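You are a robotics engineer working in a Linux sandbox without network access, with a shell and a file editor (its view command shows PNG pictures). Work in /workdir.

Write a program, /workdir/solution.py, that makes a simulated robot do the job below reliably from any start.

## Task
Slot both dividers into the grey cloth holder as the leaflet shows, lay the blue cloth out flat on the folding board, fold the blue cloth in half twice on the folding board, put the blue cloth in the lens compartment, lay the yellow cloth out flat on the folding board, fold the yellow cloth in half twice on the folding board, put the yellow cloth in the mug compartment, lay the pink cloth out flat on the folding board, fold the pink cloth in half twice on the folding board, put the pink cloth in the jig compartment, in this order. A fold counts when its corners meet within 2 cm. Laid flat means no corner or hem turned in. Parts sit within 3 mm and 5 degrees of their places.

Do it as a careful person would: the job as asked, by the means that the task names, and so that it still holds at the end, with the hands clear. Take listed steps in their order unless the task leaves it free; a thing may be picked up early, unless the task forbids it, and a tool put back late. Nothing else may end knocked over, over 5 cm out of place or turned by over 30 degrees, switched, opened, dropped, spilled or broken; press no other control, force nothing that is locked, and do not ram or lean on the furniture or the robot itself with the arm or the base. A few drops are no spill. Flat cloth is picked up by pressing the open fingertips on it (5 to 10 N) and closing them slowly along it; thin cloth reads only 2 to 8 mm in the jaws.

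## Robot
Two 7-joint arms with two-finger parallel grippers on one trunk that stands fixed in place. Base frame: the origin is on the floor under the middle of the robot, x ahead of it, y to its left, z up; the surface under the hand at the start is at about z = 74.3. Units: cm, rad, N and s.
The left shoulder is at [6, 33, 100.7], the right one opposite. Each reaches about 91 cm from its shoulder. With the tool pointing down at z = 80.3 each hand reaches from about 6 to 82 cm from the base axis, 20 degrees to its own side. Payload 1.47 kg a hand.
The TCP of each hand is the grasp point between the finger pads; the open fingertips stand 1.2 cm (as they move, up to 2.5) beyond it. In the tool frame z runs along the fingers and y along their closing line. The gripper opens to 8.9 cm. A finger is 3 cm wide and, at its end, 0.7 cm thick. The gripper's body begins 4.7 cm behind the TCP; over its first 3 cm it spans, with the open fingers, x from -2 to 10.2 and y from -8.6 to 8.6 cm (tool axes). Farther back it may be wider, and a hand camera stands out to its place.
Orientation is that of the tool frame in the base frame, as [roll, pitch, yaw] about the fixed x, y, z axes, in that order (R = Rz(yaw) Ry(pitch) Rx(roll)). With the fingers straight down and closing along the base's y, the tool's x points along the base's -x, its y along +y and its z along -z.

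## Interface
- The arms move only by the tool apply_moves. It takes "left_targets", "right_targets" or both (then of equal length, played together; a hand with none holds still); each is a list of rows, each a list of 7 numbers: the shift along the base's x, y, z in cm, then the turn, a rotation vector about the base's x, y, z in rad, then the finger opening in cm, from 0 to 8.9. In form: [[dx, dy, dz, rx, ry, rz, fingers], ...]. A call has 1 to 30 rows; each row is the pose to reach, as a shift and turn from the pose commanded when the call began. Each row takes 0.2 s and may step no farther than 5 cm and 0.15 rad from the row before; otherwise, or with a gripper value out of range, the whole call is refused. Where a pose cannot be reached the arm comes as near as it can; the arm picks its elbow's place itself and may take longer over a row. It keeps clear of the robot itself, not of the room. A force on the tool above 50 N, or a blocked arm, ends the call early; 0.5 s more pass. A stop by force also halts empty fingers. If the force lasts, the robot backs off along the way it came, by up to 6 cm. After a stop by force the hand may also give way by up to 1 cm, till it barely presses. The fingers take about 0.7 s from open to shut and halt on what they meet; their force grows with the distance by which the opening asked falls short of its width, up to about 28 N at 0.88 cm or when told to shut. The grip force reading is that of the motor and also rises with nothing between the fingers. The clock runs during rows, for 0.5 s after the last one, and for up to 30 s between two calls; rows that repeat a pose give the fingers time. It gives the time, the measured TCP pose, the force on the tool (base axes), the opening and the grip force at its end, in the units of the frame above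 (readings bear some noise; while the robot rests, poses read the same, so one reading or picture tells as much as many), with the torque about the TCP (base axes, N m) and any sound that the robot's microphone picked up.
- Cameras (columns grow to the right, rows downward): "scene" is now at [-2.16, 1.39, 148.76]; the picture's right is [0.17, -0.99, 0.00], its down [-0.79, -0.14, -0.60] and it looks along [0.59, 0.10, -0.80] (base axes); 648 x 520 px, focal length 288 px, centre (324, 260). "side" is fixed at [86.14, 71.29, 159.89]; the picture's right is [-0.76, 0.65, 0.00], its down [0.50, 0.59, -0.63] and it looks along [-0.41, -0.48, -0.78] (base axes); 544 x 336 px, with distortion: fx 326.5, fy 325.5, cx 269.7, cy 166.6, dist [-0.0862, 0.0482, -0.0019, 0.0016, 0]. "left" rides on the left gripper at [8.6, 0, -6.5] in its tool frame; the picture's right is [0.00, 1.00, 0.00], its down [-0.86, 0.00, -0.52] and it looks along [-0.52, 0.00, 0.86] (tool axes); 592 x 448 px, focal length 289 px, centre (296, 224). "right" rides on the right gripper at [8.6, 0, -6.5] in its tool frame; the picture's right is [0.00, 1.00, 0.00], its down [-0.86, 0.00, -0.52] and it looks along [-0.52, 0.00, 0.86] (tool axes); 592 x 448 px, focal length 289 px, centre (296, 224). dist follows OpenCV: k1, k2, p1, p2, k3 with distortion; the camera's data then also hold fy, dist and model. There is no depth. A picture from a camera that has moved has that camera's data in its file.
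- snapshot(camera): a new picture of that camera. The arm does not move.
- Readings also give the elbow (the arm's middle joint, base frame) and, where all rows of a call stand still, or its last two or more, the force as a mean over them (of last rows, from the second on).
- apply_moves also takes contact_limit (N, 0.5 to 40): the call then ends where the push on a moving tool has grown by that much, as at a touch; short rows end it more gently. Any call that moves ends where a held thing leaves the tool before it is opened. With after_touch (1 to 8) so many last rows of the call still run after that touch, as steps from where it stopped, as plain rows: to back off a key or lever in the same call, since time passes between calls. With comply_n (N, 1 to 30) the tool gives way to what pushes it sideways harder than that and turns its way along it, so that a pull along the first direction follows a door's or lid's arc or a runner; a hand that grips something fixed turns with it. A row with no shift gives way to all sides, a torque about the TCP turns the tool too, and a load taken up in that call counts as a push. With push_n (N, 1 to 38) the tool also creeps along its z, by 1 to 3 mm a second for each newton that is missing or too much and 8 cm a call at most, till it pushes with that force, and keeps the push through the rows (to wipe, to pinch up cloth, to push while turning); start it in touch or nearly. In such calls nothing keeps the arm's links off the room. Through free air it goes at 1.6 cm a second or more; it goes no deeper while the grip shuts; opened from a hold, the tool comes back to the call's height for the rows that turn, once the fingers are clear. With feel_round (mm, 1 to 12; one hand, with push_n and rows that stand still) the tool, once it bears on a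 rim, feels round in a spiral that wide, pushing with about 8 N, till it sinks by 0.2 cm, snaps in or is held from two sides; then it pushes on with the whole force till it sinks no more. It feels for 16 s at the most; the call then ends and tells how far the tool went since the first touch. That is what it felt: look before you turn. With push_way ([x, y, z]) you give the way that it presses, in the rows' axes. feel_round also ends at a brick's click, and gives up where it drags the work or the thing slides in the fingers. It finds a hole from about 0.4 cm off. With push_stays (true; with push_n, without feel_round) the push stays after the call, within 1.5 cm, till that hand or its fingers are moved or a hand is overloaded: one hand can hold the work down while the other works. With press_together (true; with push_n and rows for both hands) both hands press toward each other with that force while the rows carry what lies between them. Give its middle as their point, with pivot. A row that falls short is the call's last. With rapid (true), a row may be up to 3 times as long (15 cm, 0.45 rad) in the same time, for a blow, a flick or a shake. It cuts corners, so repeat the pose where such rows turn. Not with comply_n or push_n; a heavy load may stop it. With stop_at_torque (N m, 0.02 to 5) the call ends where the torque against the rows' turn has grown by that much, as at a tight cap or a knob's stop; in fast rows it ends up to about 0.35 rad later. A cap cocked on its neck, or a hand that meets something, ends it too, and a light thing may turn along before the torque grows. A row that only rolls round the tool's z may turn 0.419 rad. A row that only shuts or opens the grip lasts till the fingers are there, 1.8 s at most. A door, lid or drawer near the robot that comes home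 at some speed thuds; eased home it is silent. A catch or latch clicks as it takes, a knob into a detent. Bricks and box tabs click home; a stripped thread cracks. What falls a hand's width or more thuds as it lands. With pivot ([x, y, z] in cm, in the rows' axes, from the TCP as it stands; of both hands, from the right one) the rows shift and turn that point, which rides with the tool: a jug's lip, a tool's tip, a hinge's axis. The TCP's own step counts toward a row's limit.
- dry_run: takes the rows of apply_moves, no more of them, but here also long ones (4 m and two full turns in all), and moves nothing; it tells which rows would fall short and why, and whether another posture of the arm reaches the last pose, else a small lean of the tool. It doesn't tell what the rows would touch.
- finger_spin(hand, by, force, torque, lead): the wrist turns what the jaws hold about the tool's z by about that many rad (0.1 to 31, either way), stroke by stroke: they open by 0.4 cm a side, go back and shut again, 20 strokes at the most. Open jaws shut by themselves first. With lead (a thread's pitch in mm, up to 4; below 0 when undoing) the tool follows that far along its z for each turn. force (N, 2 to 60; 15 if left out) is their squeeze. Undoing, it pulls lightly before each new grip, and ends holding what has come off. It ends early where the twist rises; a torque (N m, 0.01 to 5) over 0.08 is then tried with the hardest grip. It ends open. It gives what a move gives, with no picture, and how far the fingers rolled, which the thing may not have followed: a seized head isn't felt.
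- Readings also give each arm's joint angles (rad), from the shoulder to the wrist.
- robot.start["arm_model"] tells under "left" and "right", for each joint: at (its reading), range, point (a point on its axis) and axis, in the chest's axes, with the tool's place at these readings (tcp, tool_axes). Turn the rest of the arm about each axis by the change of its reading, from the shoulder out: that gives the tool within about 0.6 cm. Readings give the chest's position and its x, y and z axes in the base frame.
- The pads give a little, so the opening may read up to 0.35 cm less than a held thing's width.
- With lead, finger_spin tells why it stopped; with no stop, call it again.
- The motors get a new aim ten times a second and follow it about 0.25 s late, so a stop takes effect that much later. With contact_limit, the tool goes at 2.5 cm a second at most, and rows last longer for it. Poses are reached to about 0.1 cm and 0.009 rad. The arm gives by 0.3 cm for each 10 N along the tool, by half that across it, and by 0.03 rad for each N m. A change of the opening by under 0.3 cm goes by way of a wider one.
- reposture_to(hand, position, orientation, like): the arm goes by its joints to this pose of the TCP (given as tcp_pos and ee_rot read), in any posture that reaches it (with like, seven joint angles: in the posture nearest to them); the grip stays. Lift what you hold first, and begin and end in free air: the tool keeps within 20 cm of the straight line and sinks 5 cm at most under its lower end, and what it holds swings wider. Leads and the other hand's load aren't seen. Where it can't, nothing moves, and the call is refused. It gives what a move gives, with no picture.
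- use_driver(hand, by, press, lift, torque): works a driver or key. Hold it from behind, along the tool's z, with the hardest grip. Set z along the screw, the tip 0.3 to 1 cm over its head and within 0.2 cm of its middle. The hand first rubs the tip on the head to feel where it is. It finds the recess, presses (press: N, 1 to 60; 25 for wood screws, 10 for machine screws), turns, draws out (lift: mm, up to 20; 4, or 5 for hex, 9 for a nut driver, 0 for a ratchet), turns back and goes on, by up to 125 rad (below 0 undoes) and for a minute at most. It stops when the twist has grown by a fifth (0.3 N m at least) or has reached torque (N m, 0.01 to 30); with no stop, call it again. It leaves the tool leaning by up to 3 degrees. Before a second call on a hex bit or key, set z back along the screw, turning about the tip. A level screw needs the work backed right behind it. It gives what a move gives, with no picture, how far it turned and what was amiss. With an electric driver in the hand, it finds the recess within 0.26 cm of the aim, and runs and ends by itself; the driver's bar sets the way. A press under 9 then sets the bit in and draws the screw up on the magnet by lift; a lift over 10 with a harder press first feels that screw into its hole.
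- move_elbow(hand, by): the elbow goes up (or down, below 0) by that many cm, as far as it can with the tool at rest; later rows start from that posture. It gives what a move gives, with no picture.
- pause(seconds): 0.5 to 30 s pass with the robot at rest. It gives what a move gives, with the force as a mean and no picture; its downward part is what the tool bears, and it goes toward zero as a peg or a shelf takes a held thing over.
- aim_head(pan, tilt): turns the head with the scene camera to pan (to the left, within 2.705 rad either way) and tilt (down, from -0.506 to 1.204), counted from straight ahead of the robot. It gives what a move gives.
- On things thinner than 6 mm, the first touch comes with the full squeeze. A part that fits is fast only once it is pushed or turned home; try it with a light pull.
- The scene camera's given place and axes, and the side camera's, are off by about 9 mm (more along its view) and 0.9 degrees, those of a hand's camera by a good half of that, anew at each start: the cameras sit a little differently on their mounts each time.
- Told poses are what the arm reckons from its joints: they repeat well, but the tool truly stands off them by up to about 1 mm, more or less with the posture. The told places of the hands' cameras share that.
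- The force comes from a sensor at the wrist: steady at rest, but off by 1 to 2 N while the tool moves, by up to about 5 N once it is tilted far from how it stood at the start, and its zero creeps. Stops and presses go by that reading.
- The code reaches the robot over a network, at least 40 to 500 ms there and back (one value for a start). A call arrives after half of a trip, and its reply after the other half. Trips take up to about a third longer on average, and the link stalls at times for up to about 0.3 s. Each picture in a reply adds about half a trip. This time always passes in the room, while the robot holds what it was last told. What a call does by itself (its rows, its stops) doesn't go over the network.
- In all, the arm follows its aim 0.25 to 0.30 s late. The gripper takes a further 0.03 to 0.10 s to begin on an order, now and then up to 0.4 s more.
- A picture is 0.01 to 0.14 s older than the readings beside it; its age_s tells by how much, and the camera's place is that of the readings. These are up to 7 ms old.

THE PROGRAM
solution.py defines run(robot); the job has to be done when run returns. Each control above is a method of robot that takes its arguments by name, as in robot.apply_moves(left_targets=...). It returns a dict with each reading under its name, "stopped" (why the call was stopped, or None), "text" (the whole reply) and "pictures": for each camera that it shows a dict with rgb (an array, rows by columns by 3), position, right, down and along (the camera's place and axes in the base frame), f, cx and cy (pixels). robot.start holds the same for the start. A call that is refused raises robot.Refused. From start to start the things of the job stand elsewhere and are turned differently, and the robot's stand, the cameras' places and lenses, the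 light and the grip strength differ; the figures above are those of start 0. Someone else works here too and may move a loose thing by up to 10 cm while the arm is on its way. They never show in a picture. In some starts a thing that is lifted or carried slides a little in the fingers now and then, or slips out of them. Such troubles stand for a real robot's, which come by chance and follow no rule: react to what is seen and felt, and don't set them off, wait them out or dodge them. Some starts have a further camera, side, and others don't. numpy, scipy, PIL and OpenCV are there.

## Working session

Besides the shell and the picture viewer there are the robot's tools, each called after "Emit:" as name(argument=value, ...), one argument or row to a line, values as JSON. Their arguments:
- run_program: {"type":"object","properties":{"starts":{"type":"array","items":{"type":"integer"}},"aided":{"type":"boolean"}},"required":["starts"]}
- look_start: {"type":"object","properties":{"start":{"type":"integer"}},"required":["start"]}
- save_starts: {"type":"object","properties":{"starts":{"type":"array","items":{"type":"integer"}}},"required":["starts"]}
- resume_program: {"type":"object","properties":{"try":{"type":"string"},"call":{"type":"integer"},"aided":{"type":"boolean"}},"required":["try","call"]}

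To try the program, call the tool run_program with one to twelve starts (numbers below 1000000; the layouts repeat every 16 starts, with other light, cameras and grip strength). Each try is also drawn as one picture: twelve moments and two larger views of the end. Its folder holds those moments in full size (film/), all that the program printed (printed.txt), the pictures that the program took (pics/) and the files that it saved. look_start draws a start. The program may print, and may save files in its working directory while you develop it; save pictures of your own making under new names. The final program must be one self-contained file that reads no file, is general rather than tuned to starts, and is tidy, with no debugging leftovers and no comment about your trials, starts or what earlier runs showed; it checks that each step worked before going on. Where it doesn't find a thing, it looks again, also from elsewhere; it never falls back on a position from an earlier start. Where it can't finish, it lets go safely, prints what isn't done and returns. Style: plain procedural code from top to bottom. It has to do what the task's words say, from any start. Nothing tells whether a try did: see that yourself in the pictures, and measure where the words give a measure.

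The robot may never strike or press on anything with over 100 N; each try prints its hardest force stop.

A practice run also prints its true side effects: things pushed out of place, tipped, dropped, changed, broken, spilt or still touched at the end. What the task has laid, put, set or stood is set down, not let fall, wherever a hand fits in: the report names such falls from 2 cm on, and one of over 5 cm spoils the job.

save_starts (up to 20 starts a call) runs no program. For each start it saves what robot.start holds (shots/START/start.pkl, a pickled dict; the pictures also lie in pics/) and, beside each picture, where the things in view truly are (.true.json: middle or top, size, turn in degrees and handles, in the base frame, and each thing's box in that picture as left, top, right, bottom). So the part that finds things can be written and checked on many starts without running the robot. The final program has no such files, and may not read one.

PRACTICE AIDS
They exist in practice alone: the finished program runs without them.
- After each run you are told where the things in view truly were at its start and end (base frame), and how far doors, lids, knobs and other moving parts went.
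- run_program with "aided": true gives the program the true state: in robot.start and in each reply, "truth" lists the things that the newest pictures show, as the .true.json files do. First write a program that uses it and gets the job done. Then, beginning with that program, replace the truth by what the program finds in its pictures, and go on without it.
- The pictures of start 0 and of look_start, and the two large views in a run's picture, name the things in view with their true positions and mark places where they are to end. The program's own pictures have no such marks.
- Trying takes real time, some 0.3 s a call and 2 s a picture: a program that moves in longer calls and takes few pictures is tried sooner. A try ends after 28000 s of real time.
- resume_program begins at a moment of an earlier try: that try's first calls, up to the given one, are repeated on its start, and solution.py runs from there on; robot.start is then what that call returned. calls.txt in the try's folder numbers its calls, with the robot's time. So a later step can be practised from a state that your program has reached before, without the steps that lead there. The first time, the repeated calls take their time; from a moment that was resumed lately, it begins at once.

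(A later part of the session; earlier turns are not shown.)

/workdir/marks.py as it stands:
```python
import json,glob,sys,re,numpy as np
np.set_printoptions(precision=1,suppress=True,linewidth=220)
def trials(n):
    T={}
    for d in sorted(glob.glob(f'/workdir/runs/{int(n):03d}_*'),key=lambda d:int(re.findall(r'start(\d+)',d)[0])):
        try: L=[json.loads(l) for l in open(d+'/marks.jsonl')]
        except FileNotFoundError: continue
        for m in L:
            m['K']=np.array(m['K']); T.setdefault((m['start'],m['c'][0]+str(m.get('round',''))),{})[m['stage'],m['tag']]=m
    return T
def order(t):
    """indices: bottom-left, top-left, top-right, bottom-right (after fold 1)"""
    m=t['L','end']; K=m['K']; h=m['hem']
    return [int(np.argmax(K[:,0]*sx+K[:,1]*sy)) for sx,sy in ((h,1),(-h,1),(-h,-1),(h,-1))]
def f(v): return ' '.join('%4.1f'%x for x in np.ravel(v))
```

```bash
cd /workdir && cat src/40_dividers.py; cat exp/dbg.py exp/c3.py exp/e17.py exp/e15.py; cat exp/known.py | cut -c1-200 | tail -25
```

```text
# ---------------------------------------------------------------- dividers

def find_divider(view, colour, z, slack):
    """The middle and yaw of a divider's top edge, if it is seen whole near this height, or None."""
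    points = level_grid(view["eye"][:2] - (40, 95), view["eye"][:2] + 95, z, 3)
    strength = colourfulness(view, colour) / (0.55 if colour == "orange" else 0.3)
    strength = cv2.morphologyEx(strength, cv2.MORPH_CLOSE, np.ones((5, 5)))
    for outline in patches(resample(view, strength, points)[0] > 1, 100):
        rough = points[outline[:, 1], outline[:, 0], :2]
        short, long = sorted(cv2.minAreaRect(rough.astype(np.float32))[1])
        if short > 8 or abs(long - DIVIDER_LENGTH) > slack + 3:
            continue
        fine = level_grid(rough.min(axis=0) - 1, rough.max(axis=0) + 1, z, 20)
        outline = patches(resample(view, strength, fine)[0] > 1, 0)[0]
        edge = fine[outline[:, 1], outline[:, 0], :2] - view["eye"][:2]
        along = np.linalg.svd(edge - edge.mean(axis=0), full_matrices=False)[2][0]
        away = np.array([-along[1], along[0]])
        away *= np.sign(edge.mean(axis=0) @ away)
        u, v = edge @ along, edge @ away
        far = (v > v.mean()) & (np.abs(u - u.mean()) < 13)
        for limit in (0.4, 0.2, 0.1):
            line = np.polyfit(u[far], v[far], 1)
            off = np.abs(np.polyval(line, u) - v)
            far = off < max(limit * slack, np.percentile(off, 5))
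        ends = u[off < 0.4 * slack]
        if far.sum() < 400 or abs(np.ptp(ends) - DIVIDER_LENGTH) > slack:
            continue
        mid = (ends.min() + ends.max()) / 2
        middle = view["eye"][:2] + mid * along + (np.polyval(line, mid) - DIVIDER_THICK / 2) * away
        return np.array([*middle, z, bearing(along + line[0] * away)])
    return None


def divider_view(job, hand, frame):
    """A close look at a divider, from a little before its face."""
    facing = wrapped(frame[3] + np.pi / 2, azimuth(job, hand, frame), np.pi)
    return look_at(job, hand, frame[:3] - np.append(5 * heading(facing), 0), 30, facing, 0.17 * heading(facing))


def edge_grip(top, yaw, offset, lean, pitch=0.0):
    """The pose that holds an upright divider by its top edge, some way back from its middle."""
    along = np.append(heading(yaw), 0)
    axes = Rotation.from_rotvec(pitch * along).as_matrix() @ tool_axes(pose(top, 0, yaw, lean * along))
    return pose_of(top[:3] - offset * along - [0, 0, 2.6 - lean], axes, yaw, 0)


def plan_divider(job, frame, seat):
    """Hand, grip and seated pose for a divider, with the hand as upright as its reach allows."""
    def comfortable(hand, q):
        return 21 < stretch(job, hand, q) < ARM_LENGTH - 1.2 and abs(q[3] - azimuth(job, hand, q)) < 2.5

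    def yaws(hand, place):
        ahead = azimuth(job, hand, place)
        return sorted((wrapped(place[3] + flip, ahead) for flip in (0, np.pi)), key=lambda yaw: abs(yaw - ahead))

    holds = itertools.product(HANDS, (3.5, 5, 6.5, 8, 9.5), np.arange(0, 0.61, 0.1), np.arange(-8, 9) * 0.03)
    for hand, offset, lean, pitch in sorted(holds, key=lambda h: 3 * SIDE[h[0]] + h[1] / 6 + 2 * h[2] + 90 * h[3] ** 2):
        pairs = itertools.product(yaws(hand, frame), yaws(hand, seat))
        for yaw, seat_yaw in sorted(pairs, key=lambda pair: round(abs(pair[0] - pair[1]) / 1.5)):
            grip, seated = edge_grip(frame, yaw, offset, lean, pitch), edge_grip(seat, seat_yaw, offset, lean)
            if comfortable(hand, grip) and comfortable(hand, dipped(seated, seat, DIP, 0)):
                return hand, grip, seated
    raise Unfinished("it stands out of reach")


def holds_divider(job, hand):
    return abs(job["reply"][hand + "_opening"] - DIVIDER_THICK) < 0.25


def dipped(q, seat, tilt, depth):
    """A seated pose, raised and tipped so that the divider's near end is this deep under the rim."""
    along = np.append(heading(q[3]), 0)
    corner = seat[:3] - DIVIDER_LENGTH / 2 * along - [0, 0, DIVIDER_HEIGHT]
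    turn = Rotation.from_rotvec(tilt * np.cross(along, [0, 0, 1]))
    tip = corner + turn.apply(q[:3] - corner) + [0, 0, DIVIDER_HEIGHT - depth]
    return pose_of(tip, turn.as_matrix() @ tool_axes(q), q[3], 0)


def fetch_divider(job, hand, grip, seated, seat):
    """Pick the divider up and bring it over its slots. True if it is still held there."""
    park(job, [OTHER[hand]])
    ready = changed(grip, opening=2.4)
    move(job, {hand: [changed(ready, by=(*-4 * heading(azimuth(job, hand, grip)), 11)), changed(ready, by=(0, 0, 4))]})
    if not move(job, {hand: ready}, step=1, contact_limit=6):
        return False
    set_fingers(job, [hand], 0, 3)
    if not holds_divider(job, hand):
        return False
    move(job, {hand: changed(grip, by=(0, 0, 2.5))}, step=0.8)
    along = heading(seated[3])
    offset, lean = (seat - seated[:4])[:2] @ along, seated[4:6] @ along
    over = [edge_grip(seat + [0, 0, 6.5, 0], yaw, offset, lean) for yaw in np.linspace(grip[3], seated[3], 6)]
    move(job, {hand: [changed(grip, z=over[0][2]), *over]}, step=3.5)
    return holds_divider(job, hand)


def pitching_torque(job, hand):
    """The torque on the hand that would turn a held divider in its own plane."""
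    return np.array(job["reply"][hand + "_ft_torque"]) @ tool_axes(job["pose"][hand])[:, 1]


def insert_divider(job, hand, seated, seat):
    """Dip the near end into its slot, keep it against the wall and lower the far end into the other."""
    back = -np.append(heading(seated[3]), 0)
    first = changed(dipped(seated, seat, DIP, 1.1), by=-0.3 * back)
    move(job, {hand: changed(first, by=(0, 0, 2.2))}, step=0.7, hold=2)
    free = pitching_torque(job, hand)
    move(job, {hand: first}, step=0.5, hold=2)
    if abs(pitching_torque(job, hand) - free) > 0.24:
        return False
    if move(job, {hand: changed(first, by=1.2 * back)}, step=0.06, contact_limit=3):
        return False
    shift = (job["pose"][hand] - first)[:3] @ back - 0.3
    level = changed(dipped(seated, seat, 0, 1.3), by=(shift + 0.12) * back)
    move(job, {hand: level}, step=0.2, turn=0.012, push_n=3, push_way=back.tolist())
    level = changed(job["pose"][hand], by=-0.06 * back)
    move(job, {hand: changed(level, z=seated[2] - 0.3)}, step=0.3, comply_n=1.5, contact_limit=12)
    return holds_divider(job, hand) and job["pose"][hand][2] < seated[2] + 0.9


def let_divider_go(job, hand):
    set_fingers(job, [hand], 2.4, 3)
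    rise(job, [hand], job["pose"][hand][2] + 4, step=1.5)


def stand_on_board(job, hand, seated, seat):
    """Stand the held divider on the folding board, from where it can be picked up anew."""
    along = heading(seated[3])
    offset, lean = (seat - seated[:4])[:2] @ along, seated[4:6] @ along
    yaw = wrapped(job["board"][3] + np.pi / 2, azimuth(job, hand, job["board"]), np.pi)
    rise(job, [hand], seated[2] + 9, step=0.8)
    way = [edge_grip(seat + [0, 0, 9, 0], a, offset, lean) for a in np.linspace(seated[3], yaw, 6)]
    stood = edge_grip(job["board"] + [0, 0, DIVIDER_HEIGHT, 0], yaw, offset, lean)
    move(job, {hand: [*way, changed(stood, by=(0, 0, 9)), changed(stood, by=(0, 0, 3))]})
    touch_down(job, hand, stood[2] - 1, force=9)


def pressed_home(job, seat):
    """Press on both ends of a divider. True if they are both level with the holder's rim."""
    yaw = wrapped(seat[3] + np.pi / 2, azimuth(job, "right", seat), np.pi)
    rise(job, ["right"], seat[2] + 6)
    for end in (-13, 13):
        over = within_reach(job, "right", pose(seat[:2] + end * heading(seat[3]), seat[2] + 6, yaw))
        move(job, {"right": [over, changed(over, z=seat[2] + 1.2)]})
        top = touch_down(job, "right", seat[2] - 0.7, force=8)
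        rise(job, ["right"], seat[2] + 6)
        if top is None or top > seat[2] + 0.22:
            return False
    return True


def sits_in_slots(job, colour, seat):
    frame = find_divider(divider_view(job, "right", seat), colour, seat[2], 1.5)
    if frame is None:
        return False
    askew = abs(wrapped(frame[3] - seat[3], 0, np.pi)) * DIVIDER_LENGTH / 2
    return abs(into_frame(seat, frame[:3])[1]) + askew < 0.55 and pressed_home(job, frame)


def locate_divider(job, colour):
    """Where a divider stands, from a close look, or None."""
    top = job["board"][2] + DIVIDER_HEIGHT

    def finder(view):
        return find_divider(view, colour, top, 5)

    park(job)
    frame = head_search(job, finder)
    if frame is None:
        places = from_frame(job["board"], [[16, 0, 0], [16, -20, 0], [16, 20, 0]])
        frame = hand_search(job, finder, [*places, job["holder"][:3]])
    for _ in range(3):
        if frame is None:
            break
        view = divider_view(job, "right", frame)
        close = find_divider(view, colour, top, 1.5)
        if close is not None and np.linalg.norm((close - frame)[:2]) < 5:
            return close
        frame = finder(view)
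    return None


def slot_divider(job, colour):
    home = job["holder"] + [0, 0, 0, SLOTS[colour]]
    home[2] = job["level"]["right"] + HOLDER_FLOOR + DIVIDER_HEIGHT
    for aside, askew in ((0, 0), (0, 0), (0, 1), (0, -1), (1, 0), (-1, 0), (0, 0), (0, 0)):
        frame = locate_divider(job, colour)
        if frame is None:
            continue
        seat = home + [*0.25 * aside * heading(home[3] + np.pi / 2), 0, 0.015 * askew]
        hand, grip, seated = plan_divider(job, frame, seat)
        inserted = fetch_divider(job, hand, grip, seated, seat) and insert_divider(job, hand, seated, seat)
        if not inserted and holds_divider(job, hand):
            stand_on_board(job, hand, seated, seat)
        let_divider_go(job, hand)
        rise(job, [hand], home[2] + 8)
        if inserted:
            park(job, ["left"])
            if sits_in_slots(job, colour, seat):
                return
    raise Unfinished("it would not go into its slots")


import time, pickle, builtins
def log(*a):
    with open("log.txt", "a") as f: f.write(" ".join(map(str, a)) + "\n")
def rnd(a, n=2): return np.round(np.asarray(a, float), n).tolist()
DBG = {"n": 0, "truth": None, "calls": 0}
_send = send
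def send(job, rows, **options):
    import inspect
    t = time.time()
    r = _send(job, rows, **options)
    DBG["truth"] = r.get("truth") or DBG["truth"]; DBG["calls"] += 1
    who = ">".join([f.function for f in inspect.stack(0)[1:5] if f.function not in ("move", "g", "<module>", "_run_code", "_run_module_as_main")][:2][::-1])
    s = f"  #{DBG['calls']} [{who}] t={r['time']}"
    for h in rows:
        s += f" | {h[0]} {rnd(job['pose'][h][:6])} F={r[h+'_wrist_force']} o={r[h+'_opening']} g={r[h+'_grasp_force']}"
        if DBG.get("joints"): s += f" T={r[h+'_ft_torque']} j={rnd(r[h+'_joint angles'])}"
    extra = [l[:170] for l in r["text"].split("\n") if not l.startswith(("time", "stops so far", "left_", "right_", "chest", "head pan", "left joints", "right joints"))]
    extra = ["TOUCH" if "changed by as much as was asked" in e else "!! " + e for e in extra]
    log(s, *extra)
    if DBG.get('show'): show(DBG['show'])
    return r
_photo = photo
def photo(job, camera):
    r = job["robot"].snapshot(camera=camera); DBG["calls"] += 1
    p = dict(r["pictures"][camera], camera=camera)
    DBG["truth"] = r.get("truth") or DBG["truth"]
    DBG["n"] += 1
    p["id"] = DBG["n"]
    d = dict(p, truth=r.get("truth"), mount={h: m.copy() for h, m in job["mount"].items()}, pose={h: q.copy() for h, q in job["pose"].items()}, tag=DBG.get("tag"),
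             known={k: job[k] for k in ("board", "holder", "shoulder", "tint") if k in job})
    d["rgb"] = cv2.imencode(".png", p["rgb"])[1]
    pickle.dump(d, open(f"p{DBG['n']:03d}.pkl", "wb"))
    log(f"  #{DBG['calls']} photo p{DBG['n']:03d} {camera} {DBG.get('tag')}")
    return p
def truth(name):
    T = DBG["truth"]
    for t in (T["things"] if isinstance(T, dict) else T or []):
        if t["name"] == name: return t
def show(name):
    t = truth(name)
    log("   TRUTH", name, None if t is None else {k: t[k] for k in t if k not in ("name", "box", "size")})
def short(r):
    if isinstance(r, np.ndarray): return rnd(r) if r.size < 20 else r.shape
    if isinstance(r, (float, np.floating)): return round(float(r), 2)
    if isinstance(r, np.bool_): return bool(r)
    if isinstance(r, (tuple, list)): return [short(x) for x in r[:6]]
    if isinstance(r, dict): return "view" if "rgb" in r else "job" if "robot" in r else {k: short(x) for k, x in r.items()}
    return r
def traced(*names):
    for name in names:
        def wrap(f, name):
            def g(*a, **k):
                old = DBG.get("tag"); DBG["tag"] = name
                try: r = f(*a, **k)
                finally: DBG["tag"] = old
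                log("@" + name, *[x for x in a if isinstance(x, str)], "->", str(short(r)).replace(",", "").replace("'", "")[:300]); return r
            return g
        globals()[name] = wrap(globals()[name], name)
def layout():
    return int(np.argmin(np.linalg.norm(np.array([[50.0, 13.5, 42.8, 45.5], [50.0, -1.5, 42.3, 26.6], [40.0, -21.5, 33.3, 11.3], [50.0, 13.5, 42.8, 45.9], [45.0, -6.5, 35.3, 20.9], [45.0, 3.5, 35.7, 30.3], [50.0, 3.5, 42.0, 37.3], [45.0, -1.5, 37.6, 30.0], [45.0, 3.5, 39.4, 35.0], [45.0, 3.5, 37.0, 34.0], [45.0, 3.5, 38.0, 36.1], [45.0, 3.5, 36.4, 34.9], [50.0, 13.5, 40.8, 45.5], [40.0, -31.5, 34.0, 3.1], [50.0, 8.5, 44.8, 41.0], [55.0, 3.5, 50.0, 34.2]]) - (truth("folding board")["top"][:2] + truth("blue cloth")["centre"][:2]), axis=1)))
import os, json
START = int(os.getcwd().split("start")[-1].split("_")[0]) if "start" in os.getcwd() else 0
def mark(job, c, tag):
    t = truth(c + " cloth")
    if t is None: return
    with open("marks.jsonl", "a") as f:
        f.write(json.dumps(dict(start=START, c=c, stage=DBG.get("stage"), tag=tag, K=rnd(np.array(t["own_corners"]) - job["board"][:3]), open=t["lies_open"], top=round(t["top_z"] - 74.3, 1),
            hands={h: rnd(job["pose"][h][:3] - job["board"][:3]) + [job["reply"][h + "_opening"]] for h in HANDS}, V=V, t=job["reply"]["time"])) + "\n")
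def snap(job, hands, tag):
    old = DBG.get("tag"); DBG["tag"] = "z " + tag
    for h in hands: photo(job, h)
    DBG["tag"] = old
def stage(name, c):
    DBG["stage"] = name; DBG["colour"] = c; DBG["tag"] = name + " " + c
def closeup(job, hand, c, xy, tag):
    old = DBG.get("tag"); DBG["tag"] = "c " + tag + " " + c
    look_at(job, hand, [*xy, job["board"][2]], 19)
    DBG["tag"] = old
def corners(c): return np.array(truth(c + " cloth")["own_corners"])[:, :2]
ORDER = [0, 1, 2, 13, 4, 6, 7, 9, 10, 14, 15, 5]
def run(robot):
    job = resumed(robot); b = job["board"]; DBG["joints"] = 1; c = "blue"
    i = ORDER.index(START)
    V.update(tries=7, wipe=(6, 10)[i % 2], share2=(0.55, 0.7)[i // 2 % 2], open=(4.4, 5.0)[i % 3 == 0])
    park(job)
    try:
        stage("L", c); o = lay_out(job, c, None)
    except Unfinished as e:
        log("@FAIL", e); o = find_cloth(job, c, b[:2])
    mark(job, c, "end")
    stage("F1", c); fold_once(job, c, o)
    o = find_cloth(job, c, b[:2], 38, 0.4); V["fig"] = rnd(on_board(job, quadrangle(o))); mark(job, c, "end")
    stage("F2", c); fold_again(job, c, o)
    o = find_cloth(job, c, job["pose"]["left"][:2] - [4, -4], 30, 0.8); V["fig"] = rnd(on_board(job, quadrangle(o))); mark(job, c, "end")
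    spine = b[3] + np.pi
    grips = [(0, 0.5), (1, 0.75), (0, 0.7), (3, 0.4), (2, 0.25)]      # side counted anticlockwise from the spine
    for n in range(4):
        if job["reply"]["time"] > 640: break
        V["side3"], V["share3"] = grips[(i + n) % 5]
        V["pivot"] = (0.7, 0.0, 0.35)[(i + 2 * n) % 3]; V["low3"] = (2.0, 1.2)[(i // 3 + n) % 2]
        side = spine + V["side3"] * np.pi / 2
        centre = from_frame(b, [-4, np.clip(midline(job) - 6, -8, 8), 0])
        stage("S%d" % n, c); stow(job, c, o, side, centre)
        spine += b[3] + np.pi - side
        o = find_cloth(job, c, centre[:2], 30, 0.8); mark(job, c, "end")
def run(robot):
    job = connect(robot); survey(job); b = job["board"]; DBG["joints"] = 1
    log("@known", json.dumps({"mount": {h: job["mount"][h].tolist() for h in HANDS}, "board": b.tolist(), "holder": job["holder"].tolist(), "front": job["front"], "level": job["level"]}))
    for d in SLOTS:
        try: slot_divider(job, d)
        except Unfinished as e: log("@FAIL", d, e)
    for n, c in enumerate(LABELS):
        i = 3 * ORDER.index(START) + n
        r = np.random.RandomState(5)
        def pick(*xs): return xs[r.permutation(36)[i] % len(xs)]
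        variants(pick)
        log("@" + c, job["reply"]["time"])
        try:
            stage("L", c); o = lay_out(job, c, None)
        except Unfinished as e:
            log("@FAIL", e); o = find_cloth(job, c, b[:2])
        try:
            mark(job, c, "end")
            stage("F1", c); fold_once(job, c, o)
            o = find_cloth(job, c, b[:2] - [3, 0], 38, 0.4); V["fig"] = rnd(on_board(job, quadrangle(o))); mark(job, c, "end")
            stage("F2", c); fold_again(job, c, o)
            o = find_cloth(job, c, job["pose"]["left"][:2] - [4, -4], 30, 0.8); V["fig"] = rnd(on_board(job, quadrangle(o))); mark(job, c, "end")
            stage("S", c); stow(job, c, o)
            o = find_cloth(job, c, from_frame(job["holder"], LABELS[c])[:2], 30, 0.8); V["fig"] = rnd(on_board(job, quadrangle(o))); mark(job, c, "end")
            if holder_gap(job, middle_of(o)) > 0: break
        except Unfinished as e: log("@FAIL", e); break
KNOWN = {0: {'mount': {'left': [0.686728893037338, 0.2852685420144246, 0.31852363857296506, -0.011061793020575555, -0.006466524819119706, -0.0005466859512868856], 'right': [-0.1793128363145419, -0.283
def resumed(robot):
    job = connect(robot); k = KNOWN[START]
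    job["mount"] = {h: np.array(m) for h, m in k["mount"].items()}
    job["board"], job["holder"] = np.array(k["board"]), np.array(k["holder"])
    job["table"] = job["board"][2] - BOARD_THICK; job["level"] = k["level"]; job["front"] = k["front"]; job["others"] = []
    return job
```

```bash
cd /workdir; cat st.py d40.py pp.py looks.py
```

```text
from marks import *
D=lambda K:np.linalg.norm((K[:,None]-K[None])[...,:2],axis=2).max()
S=[]
for d in sorted(glob.glob(f'runs/{int(sys.argv[1]):03d}_*'),key=lambda d:int(d.split('start')[-1])):
    A=[json.loads(l) for l in open(d+'/marks.jsonl')]
    for c in ('blue','yellow','pink'):
        L=[m for m in A if m['c']==c]
        if not L: continue
        for m in L: m['K']=np.array(m['K'])
        t={(m['stage'],m['tag']):m for m in L}; name='%3d%s'%(L[0]['start'],c[0])
        acts=''.join(m['tag'][0] for m in L if m['stage']=='L' and re.match('fetch|pull|turn|spread',m['tag']))
        s=name+' %-8s'%acts
        if ('F1','end') in t:
            K=t['L','end']['K']; i=[int(np.argmax(K[:,0]*sx+K[:,1]*sy)) for sx,sy in ((-1,1),(1,1),(1,-1),(-1,-1))]
            s+=' %.2f'%t['L','end']['open']
            K=t['F1','end']['K'][i]; s+=' F1 %s |%s z%.1f o%.2f'%(f((K[1]-K[0])[:2]),f((K[2]-K[3])[:2]),K[:,2].max(),t['F1','end']['open'])
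            if ('F2','ready') in t:
                K=t['F2','ready']['K'][i]; R=np.array([[0,1],[-1,0]]); s+=' rdy %s |%s'%(f((K[1]-K[0])[:2]@R),f((K[2]-K[3])[:2]@R))
            if ('F2','end') in t:
                K=t['F2','end']['K'][i]; s+=' F2 x%s y%s z%.1f D %.1f'%(f(K[1:,0]-K[0,0]),f(K[1:,1]-K[0,1]),K[:,2].max(),D(K))
            for n in ('S','S0','S1','S2','S3'):
                if (n,'end') in t and (n,'pinched') in t:
                    V=t[n,'end']['V']; s+=' %.1f'%D(t[n,'end']['K'])
                    K0,K1=t[n,'ready']['K'][i],t[n,'end']['K'][i]; dd=(K1-K1[0])-(K0-K0[0])
                    S.append(((V['side3'],V['share3'],V['pivot'],V['low3']),name,n,'D',f([D(t[n,g]['K']) for g in('ready','pinched','in','held','end')]),'dx',f(dd[1:,0]),'dy',f(dd[1:,1]),'z%.1f'%K1[:,2].max(),'o',t[n,'pinched']['hands']['right'][3]))
        print(s)
if len(sys.argv)>2:
    for r in sorted(S): print(*r)
from marks import *
T=trials(sys.argv[1])
for k,t in T.items():
    if t['L','end']['open']<0.9 or ('F1','end') not in t: continue
    K=t['L','end']['K']; i=[int(np.argmax(K[:,0]*sx+K[:,1]*sy)) for sx,sy in ((-1,1),(1,1),(1,-1),(-1,-1))]
    g=lambda tag:t['F1',tag]['K'][i]; H=lambda tag,h:np.array(t['F1',tag]['hands'][h])
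    V=t['F1','servo']['V']
    for h,(b,u) in (('left',(0,1)),('right',(3,2))):
        print('%3d%s'%k,h[0],'pinch',f(g('pinched')[u]-H('pinched',h)[:3]),'o',H('pinched',h)[3],'| bottom',f(g('servo')[b]),'seen',f(V['seen_'+h]-g('servo')[b,:2]),'| flap',f(g('servo')[u]-H('servo',h)[:3]),'>',f(g('held')[u]-H('held',h)[:3]),'| bmove',f((g('held')-g('servo'))[b,:2]),',',f((g('open')-g('held'))[b,:2]),'| open',f((g('open')[u]-H('open',h)[:3])[:2]),'err',f((g('open')[u]-g('open')[b])[:2]),'>',f((g('end')[u]-g('end')[b])[:2]),V['open'])
for k,t in T.items():
    if t['L','end']['open']<0.9 or ('F2','end') not in t: continue
    K=t['L','end']['K']; i=[int(np.argmax(K[:,0]*sx+K[:,1]*sy)) for sx,sy in ((-1,1),(1,1),(1,-1),(-1,-1))]
    g=lambda tag:t['F2',tag]['K'][i]; H=lambda tag:np.array(t['F2',tag]['hands']['left']); F=np.array(t['F2','ready']['V']['fig'])
    print('%3d%s'%k,t['F2','end']['V']['share2'],'b',f(F[1]),'true',f(g('ready')[2:]),'| c',f(F[2]),'true',f(g('ready')[:2,0]),'| grip',f((g('pinched')[2:]-H('pinched')[:3])[:,[0,2]]),'o',H('pinched')[3],'| held',f((g('held')[2:]-H('held')[:3])[:,0]),'bot',f((g('held')-g('ready'))[0,0]),'| out',f((g('out')[2:]-H('held')[:3])[:,0]),'end',f((g('end')[2:]-H('held')[:3])[:,0]),'z',f(g('out')[3,2]),f(g('end')[3,2]))
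from off import *
# pp.py run cols scale start:ids ...
ims=[]
for a in sys.argv[4:]:
    s,ids=a.split(':')
    for r in ids.split(','):
        r=[int(x) for x in r.split('-')]
        for i in range(r[0],r[-1]+1):
            p=load(f'runs/{int(sys.argv[1]):03d}_start{s}/p{i:03d}.pkl')
            ims.append(label(np.ascontiguousarray(np.clip(255*(p['rgb'][...,::-1]/255.)**0.75,0,255).astype(np.uint8)),f"{s} {p['id']} {p['camera']} {p['tag']}"))
mont(ims,'view/a.png',int(sys.argv[2]),float(sys.argv[3]))
from shape import *
# looks.py run starts n px [colour] : all high looks of a cloth, one start a row
ims=[]; n=int(sys.argv[3]); k=float(sys.argv[4])
for s in sys.argv[2].split(','):
    c={'b':'blue','y':'yellow','p':'pink'}.get(s[-1],'blue'); s=s.strip('byp')
    d=f'/workdir/runs/{int(sys.argv[1]):03d}_start{s}'
    Q=[p for p in loadall(d) if p['camera']!='scene' and c in (p['tag'] or '') and not p['tag'].startswith('z') and p['position'][2]>74.3+26][:n]
    ims+=[draw(p,c,k,19) for p in Q]+[np.zeros((5,5,3),np.uint8)]*(n-len(Q))
mont(ims,'/workdir/view/a.png',n,1); print(len(ims))
```

```bash
cd /workdir && python3 d40.py 40; python3 st.py 40 | cut -c1-220; cat marks.py; cat shots/0/*.true.json | head -c 1500; nproc
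```

```text
  0b l pinch  1.7  1.3 -0.2 o 0.48 | bottom  4.1 12.0  0.1 seen  0.1 -0.4 | flap  1.8  0.8 -1.1 >  1.8  1.1 -0.7 | bmove  0.3  0.4 ,  0.5  0.2 | open  1.9  3.1 err  0.0  0.1 > -0.1  0.1 5.0
  0b r pinch  1.7 -1.2 -0.1 o 0.24 | bottom  5.7 -13.3  0.4 seen -0.2  0.1 | flap  1.6 -0.6 -1.2 >  1.7 -1.0 -0.8 | bmove  0.1 -0.1 ,  0.1 -0.2 | open  1.6 -1.5 err -0.6  0.8 > -0.6  0.8 5.0
  1b l pinch  1.8  1.4 -0.0 o 0.55 | bottom  4.4 10.9  0.7 seen -0.1  0.0 | flap  2.0  0.4 -1.1 >  1.9  0.7 -0.6 | bmove  0.0  0.0 ,  0.1  1.7 | open  1.8 -0.1 err  0.5 -3.7 >  0.5 -3.9 4.4
  1b r pinch  1.7 -1.2 -0.2 o 0.23 | bottom  6.1 -13.1  0.1 seen  0.1  0.0 | flap  1.7 -0.6 -1.2 >  1.7 -1.0 -0.8 | bmove  0.8 -0.1 ,  0.1  0.2 | open  1.7 -1.6 err -1.0  0.3 > -1.0  0.5 4.4
  2b l pinch  2.0  1.3 -0.1 o 0.31 | bottom  4.7 10.8  0.1 seen -0.1 -0.1 | flap  2.2  0.3 -1.4 >  2.1  1.2 -0.7 | bmove  0.3  0.1 ,  0.6  1.0 | open  2.2  2.2 err -0.2 -1.2 > -0.1 -1.1 4.4
  2b r pinch  1.7 -1.3 -0.1 o 0.25 | bottom  4.9 -14.2  0.1 seen  0.1  0.4 | flap  1.8 -0.7 -1.2 >  1.8 -1.0 -0.9 | bmove  0.2  0.0 ,  0.1 -0.2 | open  1.5 -1.6 err -0.3  1.1 > -0.4  1.1 4.4
  5b l pinch  1.9  1.3 -0.1 o 0.25 | bottom  4.7 14.3  0.1 seen -0.1 -0.2 | flap  1.9  0.9 -1.1 >  2.0  1.1 -0.8 | bmove  0.5  0.3 ,  0.3  0.1 | open  1.9  2.9 err -0.4  0.4 > -0.8  0.2 4.4
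  5b r pinch  1.9 -0.8 -0.1 o 0.25 | bottom  4.3 -10.2  0.1 seen  0.3  0.2 | flap  1.6 -0.6 -1.0 >  1.6 -1.1 -0.6 | bmove -0.1 -0.2 ,  0.2 -0.7 | open  1.6 -2.5 err  0.2  0.5 >  0.4  0.7 4.4
  6b l pinch  2.1  1.3 -0.1 o 0.25 | bottom  4.8 11.0  0.1 seen -0.1  0.0 | flap  2.1  0.4 -1.4 >  1.7  0.6 -0.9 | bmove  0.2  0.0 , -0.8  1.6 | open  1.9  2.0 err  1.1 -1.6 >  0.8 -1.5 4.4
  6b r pinch  1.8 -1.3 -0.1 o 0.25 | bottom  5.5 -13.6  0.1 seen -0.1  0.2 | flap  1.9 -0.6 -1.2 >  1.8 -1.0 -0.9 | bmove  0.2 -0.1 ,  0.3  0.7 | open  1.9 -1.8 err -0.4  0.1 > -0.5  0.3 4.4
  9b l pinch  1.6  1.3 -0.1 o 0.27 | bottom  4.7 13.8  0.2 seen  0.0 -0.2 | flap  1.6  0.8 -1.0 >  1.6  1.0 -0.9 | bmove  0.4  0.1 ,  0.2 -0.3 | open  1.7  1.9 err -0.4  0.2 > -0.7 -0.2 4.4
  9b r pinch  1.5 -0.9 -0.2 o 0.27 | bottom  4.2 -10.3  0.6 seen  0.3  0.3 | flap  1.2 -0.8 -1.1 >  0.8 -1.1 -0.9 | bmove -0.1  0.0 ,  0.0 -0.2 | open  0.8 -2.1 err -0.4  0.0 >  0.0  0.3 4.4
 10b l pinch  2.0  1.1 -0.1 o 0.36 | bottom  4.4 14.9  0.1 seen -0.0 -0.2 | flap  2.0  1.2 -0.7 >  2.0  1.2 -0.6 | bmove  0.4  0.4 ,  0.2 -0.1 | open  1.9  2.7 err  0.1 -0.5 >  0.0 -0.3 4.4
 10b r pinch  1.8 -1.2 -0.1 o 0.28 | bottom  5.9 -10.9  0.1 seen -0.0  0.1 | flap  1.9 -0.4 -1.0 >  1.5 -0.7 -0.7 | bmove -0.2  0.4 , -0.2 -0.1 | open  1.6 -1.8 err  0.1  0.6 >  0.2  0.9 4.4
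 13b l pinch  2.5  1.1  0.0 o 0.24 | bottom  5.7 11.7  0.5 seen -0.3 -0.0 | flap  2.3  0.9 -0.9 >  2.3  1.1 -0.7 | bmove  0.0  0.1 ,  0.2 -0.2 | open  2.8  1.4 err  0.8 -0.9 >  0.8 -1.0 5.0
 13b r pinch  1.9 -1.2 -0.2 o 0.24 | bottom  5.7 -14.0  0.1 seen  0.0  0.3 | flap  2.1 -0.7 -1.1 >  2.1 -0.8 -1.0 | bmove  0.3 -0.1 ,  0.1 -0.1 | open  2.0 -3.1 err -0.1 -0.4 > -0.1 -0.2 5.0
 14b l pinch  2.1  1.2 -0.1 o 0.28 | bottom  5.9 11.2  1.1 seen -0.5  0.3 | flap  2.3  0.3 -1.4 >  2.3  1.0 -0.9 | bmove  0.1  0.1 ,  0.2  0.6 | open  2.3  2.2 err  0.1 -0.4 > -0.5  0.2 5.0
 14b r pinch  1.7 -1.5 -0.1 o 0.31 | bottom  5.6 -14.0  0.1 seen  0.0  0.3 | flap  1.5 -0.6 -1.3 >  1.6 -1.0 -0.8 | bmove  0.1 -0.2 , -0.1 -0.2 | open  1.5 -1.6 err  0.0  1.2 > -0.1  1.2 5.0
  0b 0.55 b -20.9 -11.8 true -20.3 -11.3 -0.4 -21.0 -11.9 -0.9 | c  5.1 -11.5 true  4.9  5.0 | grip -1.9  1.2 -2.6  1.2 o 0.28 | held  1.7  1.9 bot  0.0 | out  3.5  3.4 end  3.5  3.4 z  0.3  0.3
  1b 0.55 b -21.1  1.6 true -20.6  2.3 -0.4 -20.7  1.4 -1.5 | c  4.4  2.4 true  4.1  0.0 | grip -2.2  1.6 -2.9  0.8 o 0.29 | held  1.9  1.3 bot  0.0 | out  3.5  3.2 end  3.6  3.2 z  1.0  0.9
  2b 0.7 b -20.9  1.5 true -20.2  1.7 -0.2 -20.8  1.1 -1.3 | c  5.1  2.0 true  5.0  3.9 | grip -1.4  2.8 -1.8  1.0 o 0.31 | held  1.6 -0.2 bot -0.4 | out  3.4  2.8 end  3.4  3.3 z  1.9  1.3
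  5b 0.7 b -20.2 -1.6 true -19.4 -2.1 -0.1 -20.0 -1.6 -0.9 | c  5.4 -0.7 true  5.5  5.6 | grip -0.5  1.7 -1.7  0.8 o 0.28 | held  1.0 -0.0 bot  0.0 | out  2.7  2.1 end  2.7  2.2 z  1.5  1.4
  6b 0.55 b -20.8 -1.9 true -20.6 -1.9 -0.5 -20.8 -2.4 -1.2 | c  4.9 -1.6 true  4.8  3.2 | grip -2.0  1.7 -2.4  1.1 o 0.25 | held  2.4  1.8 bot  0.1 | out  3.8  3.3 end  3.8  3.4 z  0.8  0.8
  9b 0.7 b -20.2 -1.2 true -18.9 -1.5  0.6 -19.4 -0.6 -0.6 | c  5.0 -1.5 true  5.2  4.8 | grip -0.5 -0.5 -1.3  0.2 o 0.31 | held -0.6 -0.6 bot -0.2 | out  3.3  0.7 end  3.5  0.9 z  1.5  1.3
 10b 0.55 b -20.0 -1.9 true -19.4 -2.2 -0.1 -20.2 -2.0 -0.6 | c  5.4 -0.8 true  5.4  5.1 | grip -1.3  0.6 -2.1  0.4 o 0.28 | held  2.0  0.2 bot  0.0 | out  3.0  2.7 end  3.0  2.8 z  1.7  1.3
 13b 0.7 b -20.5  1.9 true -20.3  1.6 -0.4 -20.3  1.3 -0.8 | c  5.3  1.9 true  5.6  4.6 | grip  0.1 -0.9 -2.4 -0.2 o 0.84 | held -1.5 -1.4 bot -0.1 | out  2.1  0.9 end  2.8  1.2 z  2.3  1.0
 14b 0.55 b -20.7 -6.6 true -19.9 -6.6 -0.1 -20.9 -6.7 -0.9 | c  5.0 -6.2 true  4.9  5.1 | grip -1.9  0.6 -3.0  0.5 o 0.37 | held  0.3 -0.5 bot -0.2 | out  2.6  2.7 end  3.3  3.6 z  3.4  1.3
  0b fsstss   0.98 F1 -0.1  0.1 |-0.6  0.8 z0.3 o0.52 rdy -0.2  0.1 |-0.6  0.7 F2 x 0.3  1.4  1.3 y 0.2  1.1  0.5 z0.3 D 1.8 4.4 7.7
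  1b fts      1.00 F1  0.5 -3.9 |-1.0  0.5 z0.6 o0.51 rdy  0.2 -4.1 |-0.9  0.1 F2 x-4.1  1.9  1.5 y-0.1  1.1  0.1 z0.9 D 6.1 6.3 6.1 5.4 10.0
  2b fts      1.00 F1 -0.1 -1.1 |-0.4  1.1 z0.4 o0.50 rdy -0.1 -1.1 |-0.6  0.6 F2 x-0.4  1.6  1.5 y 0.2  1.1  0.6 z1.3 D 2.2 6.8 7.0 5.5 8.3
  4b fttsstt  0.75 F1 -1.0  0.3 | 0.3  0.8 z0.7 o0.53 rdy -0.9  0.1 | 0.2  0.9 F2 x 0.1  0.3  0.2 y 1.0 -0.1  0.1 z0.9 D 1.1 1.3 1.3 1.3 3.7
  5b fs       1.00 F1 -0.8  0.2 | 0.4  0.7 z0.5 o0.52 rdy -0.9  0.1 | 0.5  0.6 F2 x 0.1 -0.1 -0.6 y 0.9  0.1  0.4 z1.4 D 0.9 1.3 5.3 5.9 5.5
  6b fts      1.00 F1  0.8 -1.5 |-0.5  0.3 z0.5 o0.52 rdy  0.8 -1.6 |-0.5  0.2 F2 x-0.6  1.5  1.1 y-0.5 -0.1 -0.8 z0.8 D 2.1 13.1 10.7 5.5
  7b fttstts  0.77 F1 -0.1  0.9 | 3.2 -2.6 z2.0 o0.44 rdy -0.2  0.9 | 8.4 -2.9 F2 x 0.9  1.3 -18.1 y 0.3 -1.7  2.9 z1.6 D 19.9
  9b fs       1.00 F1 -0.7 -0.2 | 0.0  0.3 z0.8 o0.52 rdy -0.8 -0.3 | 0.9  0.5 F2 x-0.8  1.1 -1.5 y 0.4  0.5  0.6 z1.3 D 2.6 2.7 13.8 7.1 10.8
 10b fts      0.99 F1  0.0 -0.3 | 0.2  0.9 z1.0 o0.51 rdy  0.0 -0.3 | 0.2  0.8 F2 x-0.1 -0.3 -0.5 y-0.1  0.6  0.8 z1.3 D 1.0 1.4 1.7 2.0 1.5
 13b fstssts  1.00 F1  0.8 -1.0 |-0.1 -0.2 z0.8 o0.52 rdy  1.0 -1.0 |-0.3  0.0 F2 x-0.9  0.2 -1.4 y-1.0 -0.8 -1.2 z1.0 D 1.8 7.6 5.7 10.8
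 14b fts      0.99 F1 -0.5  0.2 |-0.1  1.2 z0.4 o0.52 rdy -0.4  0.2 |-0.1  1.0 F2 x 0.6  1.7  2.0 y 0.5  1.7  0.4 z1.3 D 2.4 1.5 1.1 1.3 2.4
 15b ftsstss  0.81 F1  0.9  2.1 | 0.9  3.1 z0.9 o0.43 rdy  1.0  1.9 | 1.1  2.7 F2 x 2.0 -0.6  1.7 y-1.6  1.9  3.0 z0.9 D 4.6 5.8 6.3 4.8
import json,glob,sys,re,numpy as np
np.set_printoptions(precision=1,suppress=True,linewidth=220)
def trials(n):
    T={}
    for d in sorted(glob.glob(f'/workdir/runs/{int(n):03d}_*'),key=lambda d:int(re.findall(r'start(\d+)',d)[0])):
        try: L=[json.loads(l) for l in open(d+'/marks.jsonl')]
        except FileNotFoundError: continue
        for m in L:
            m['K']=np.array(m['K']); T.setdefault((m['start'],m['c'][0]+str(m.get('round',''))),{})[m['stage'],m['tag']]=m
    return T
def order(t):
    """indices: bottom-left, top-left, top-right, bottom-right (after fold 1)"""
    m=t['L','end']; K=m['K']; h=m['hem']
    return [int(np.argmax(K[:,0]*sx+K[:,1]*sy)) for sx,sy in ((h,1),(-h,1),(-h,-1),(h,-1))]
def f(v): return ' '.join('%4.1f'%x for x in np.ravel(v))
2cat: 'shots/0/*.true.json': No such file or directory
```

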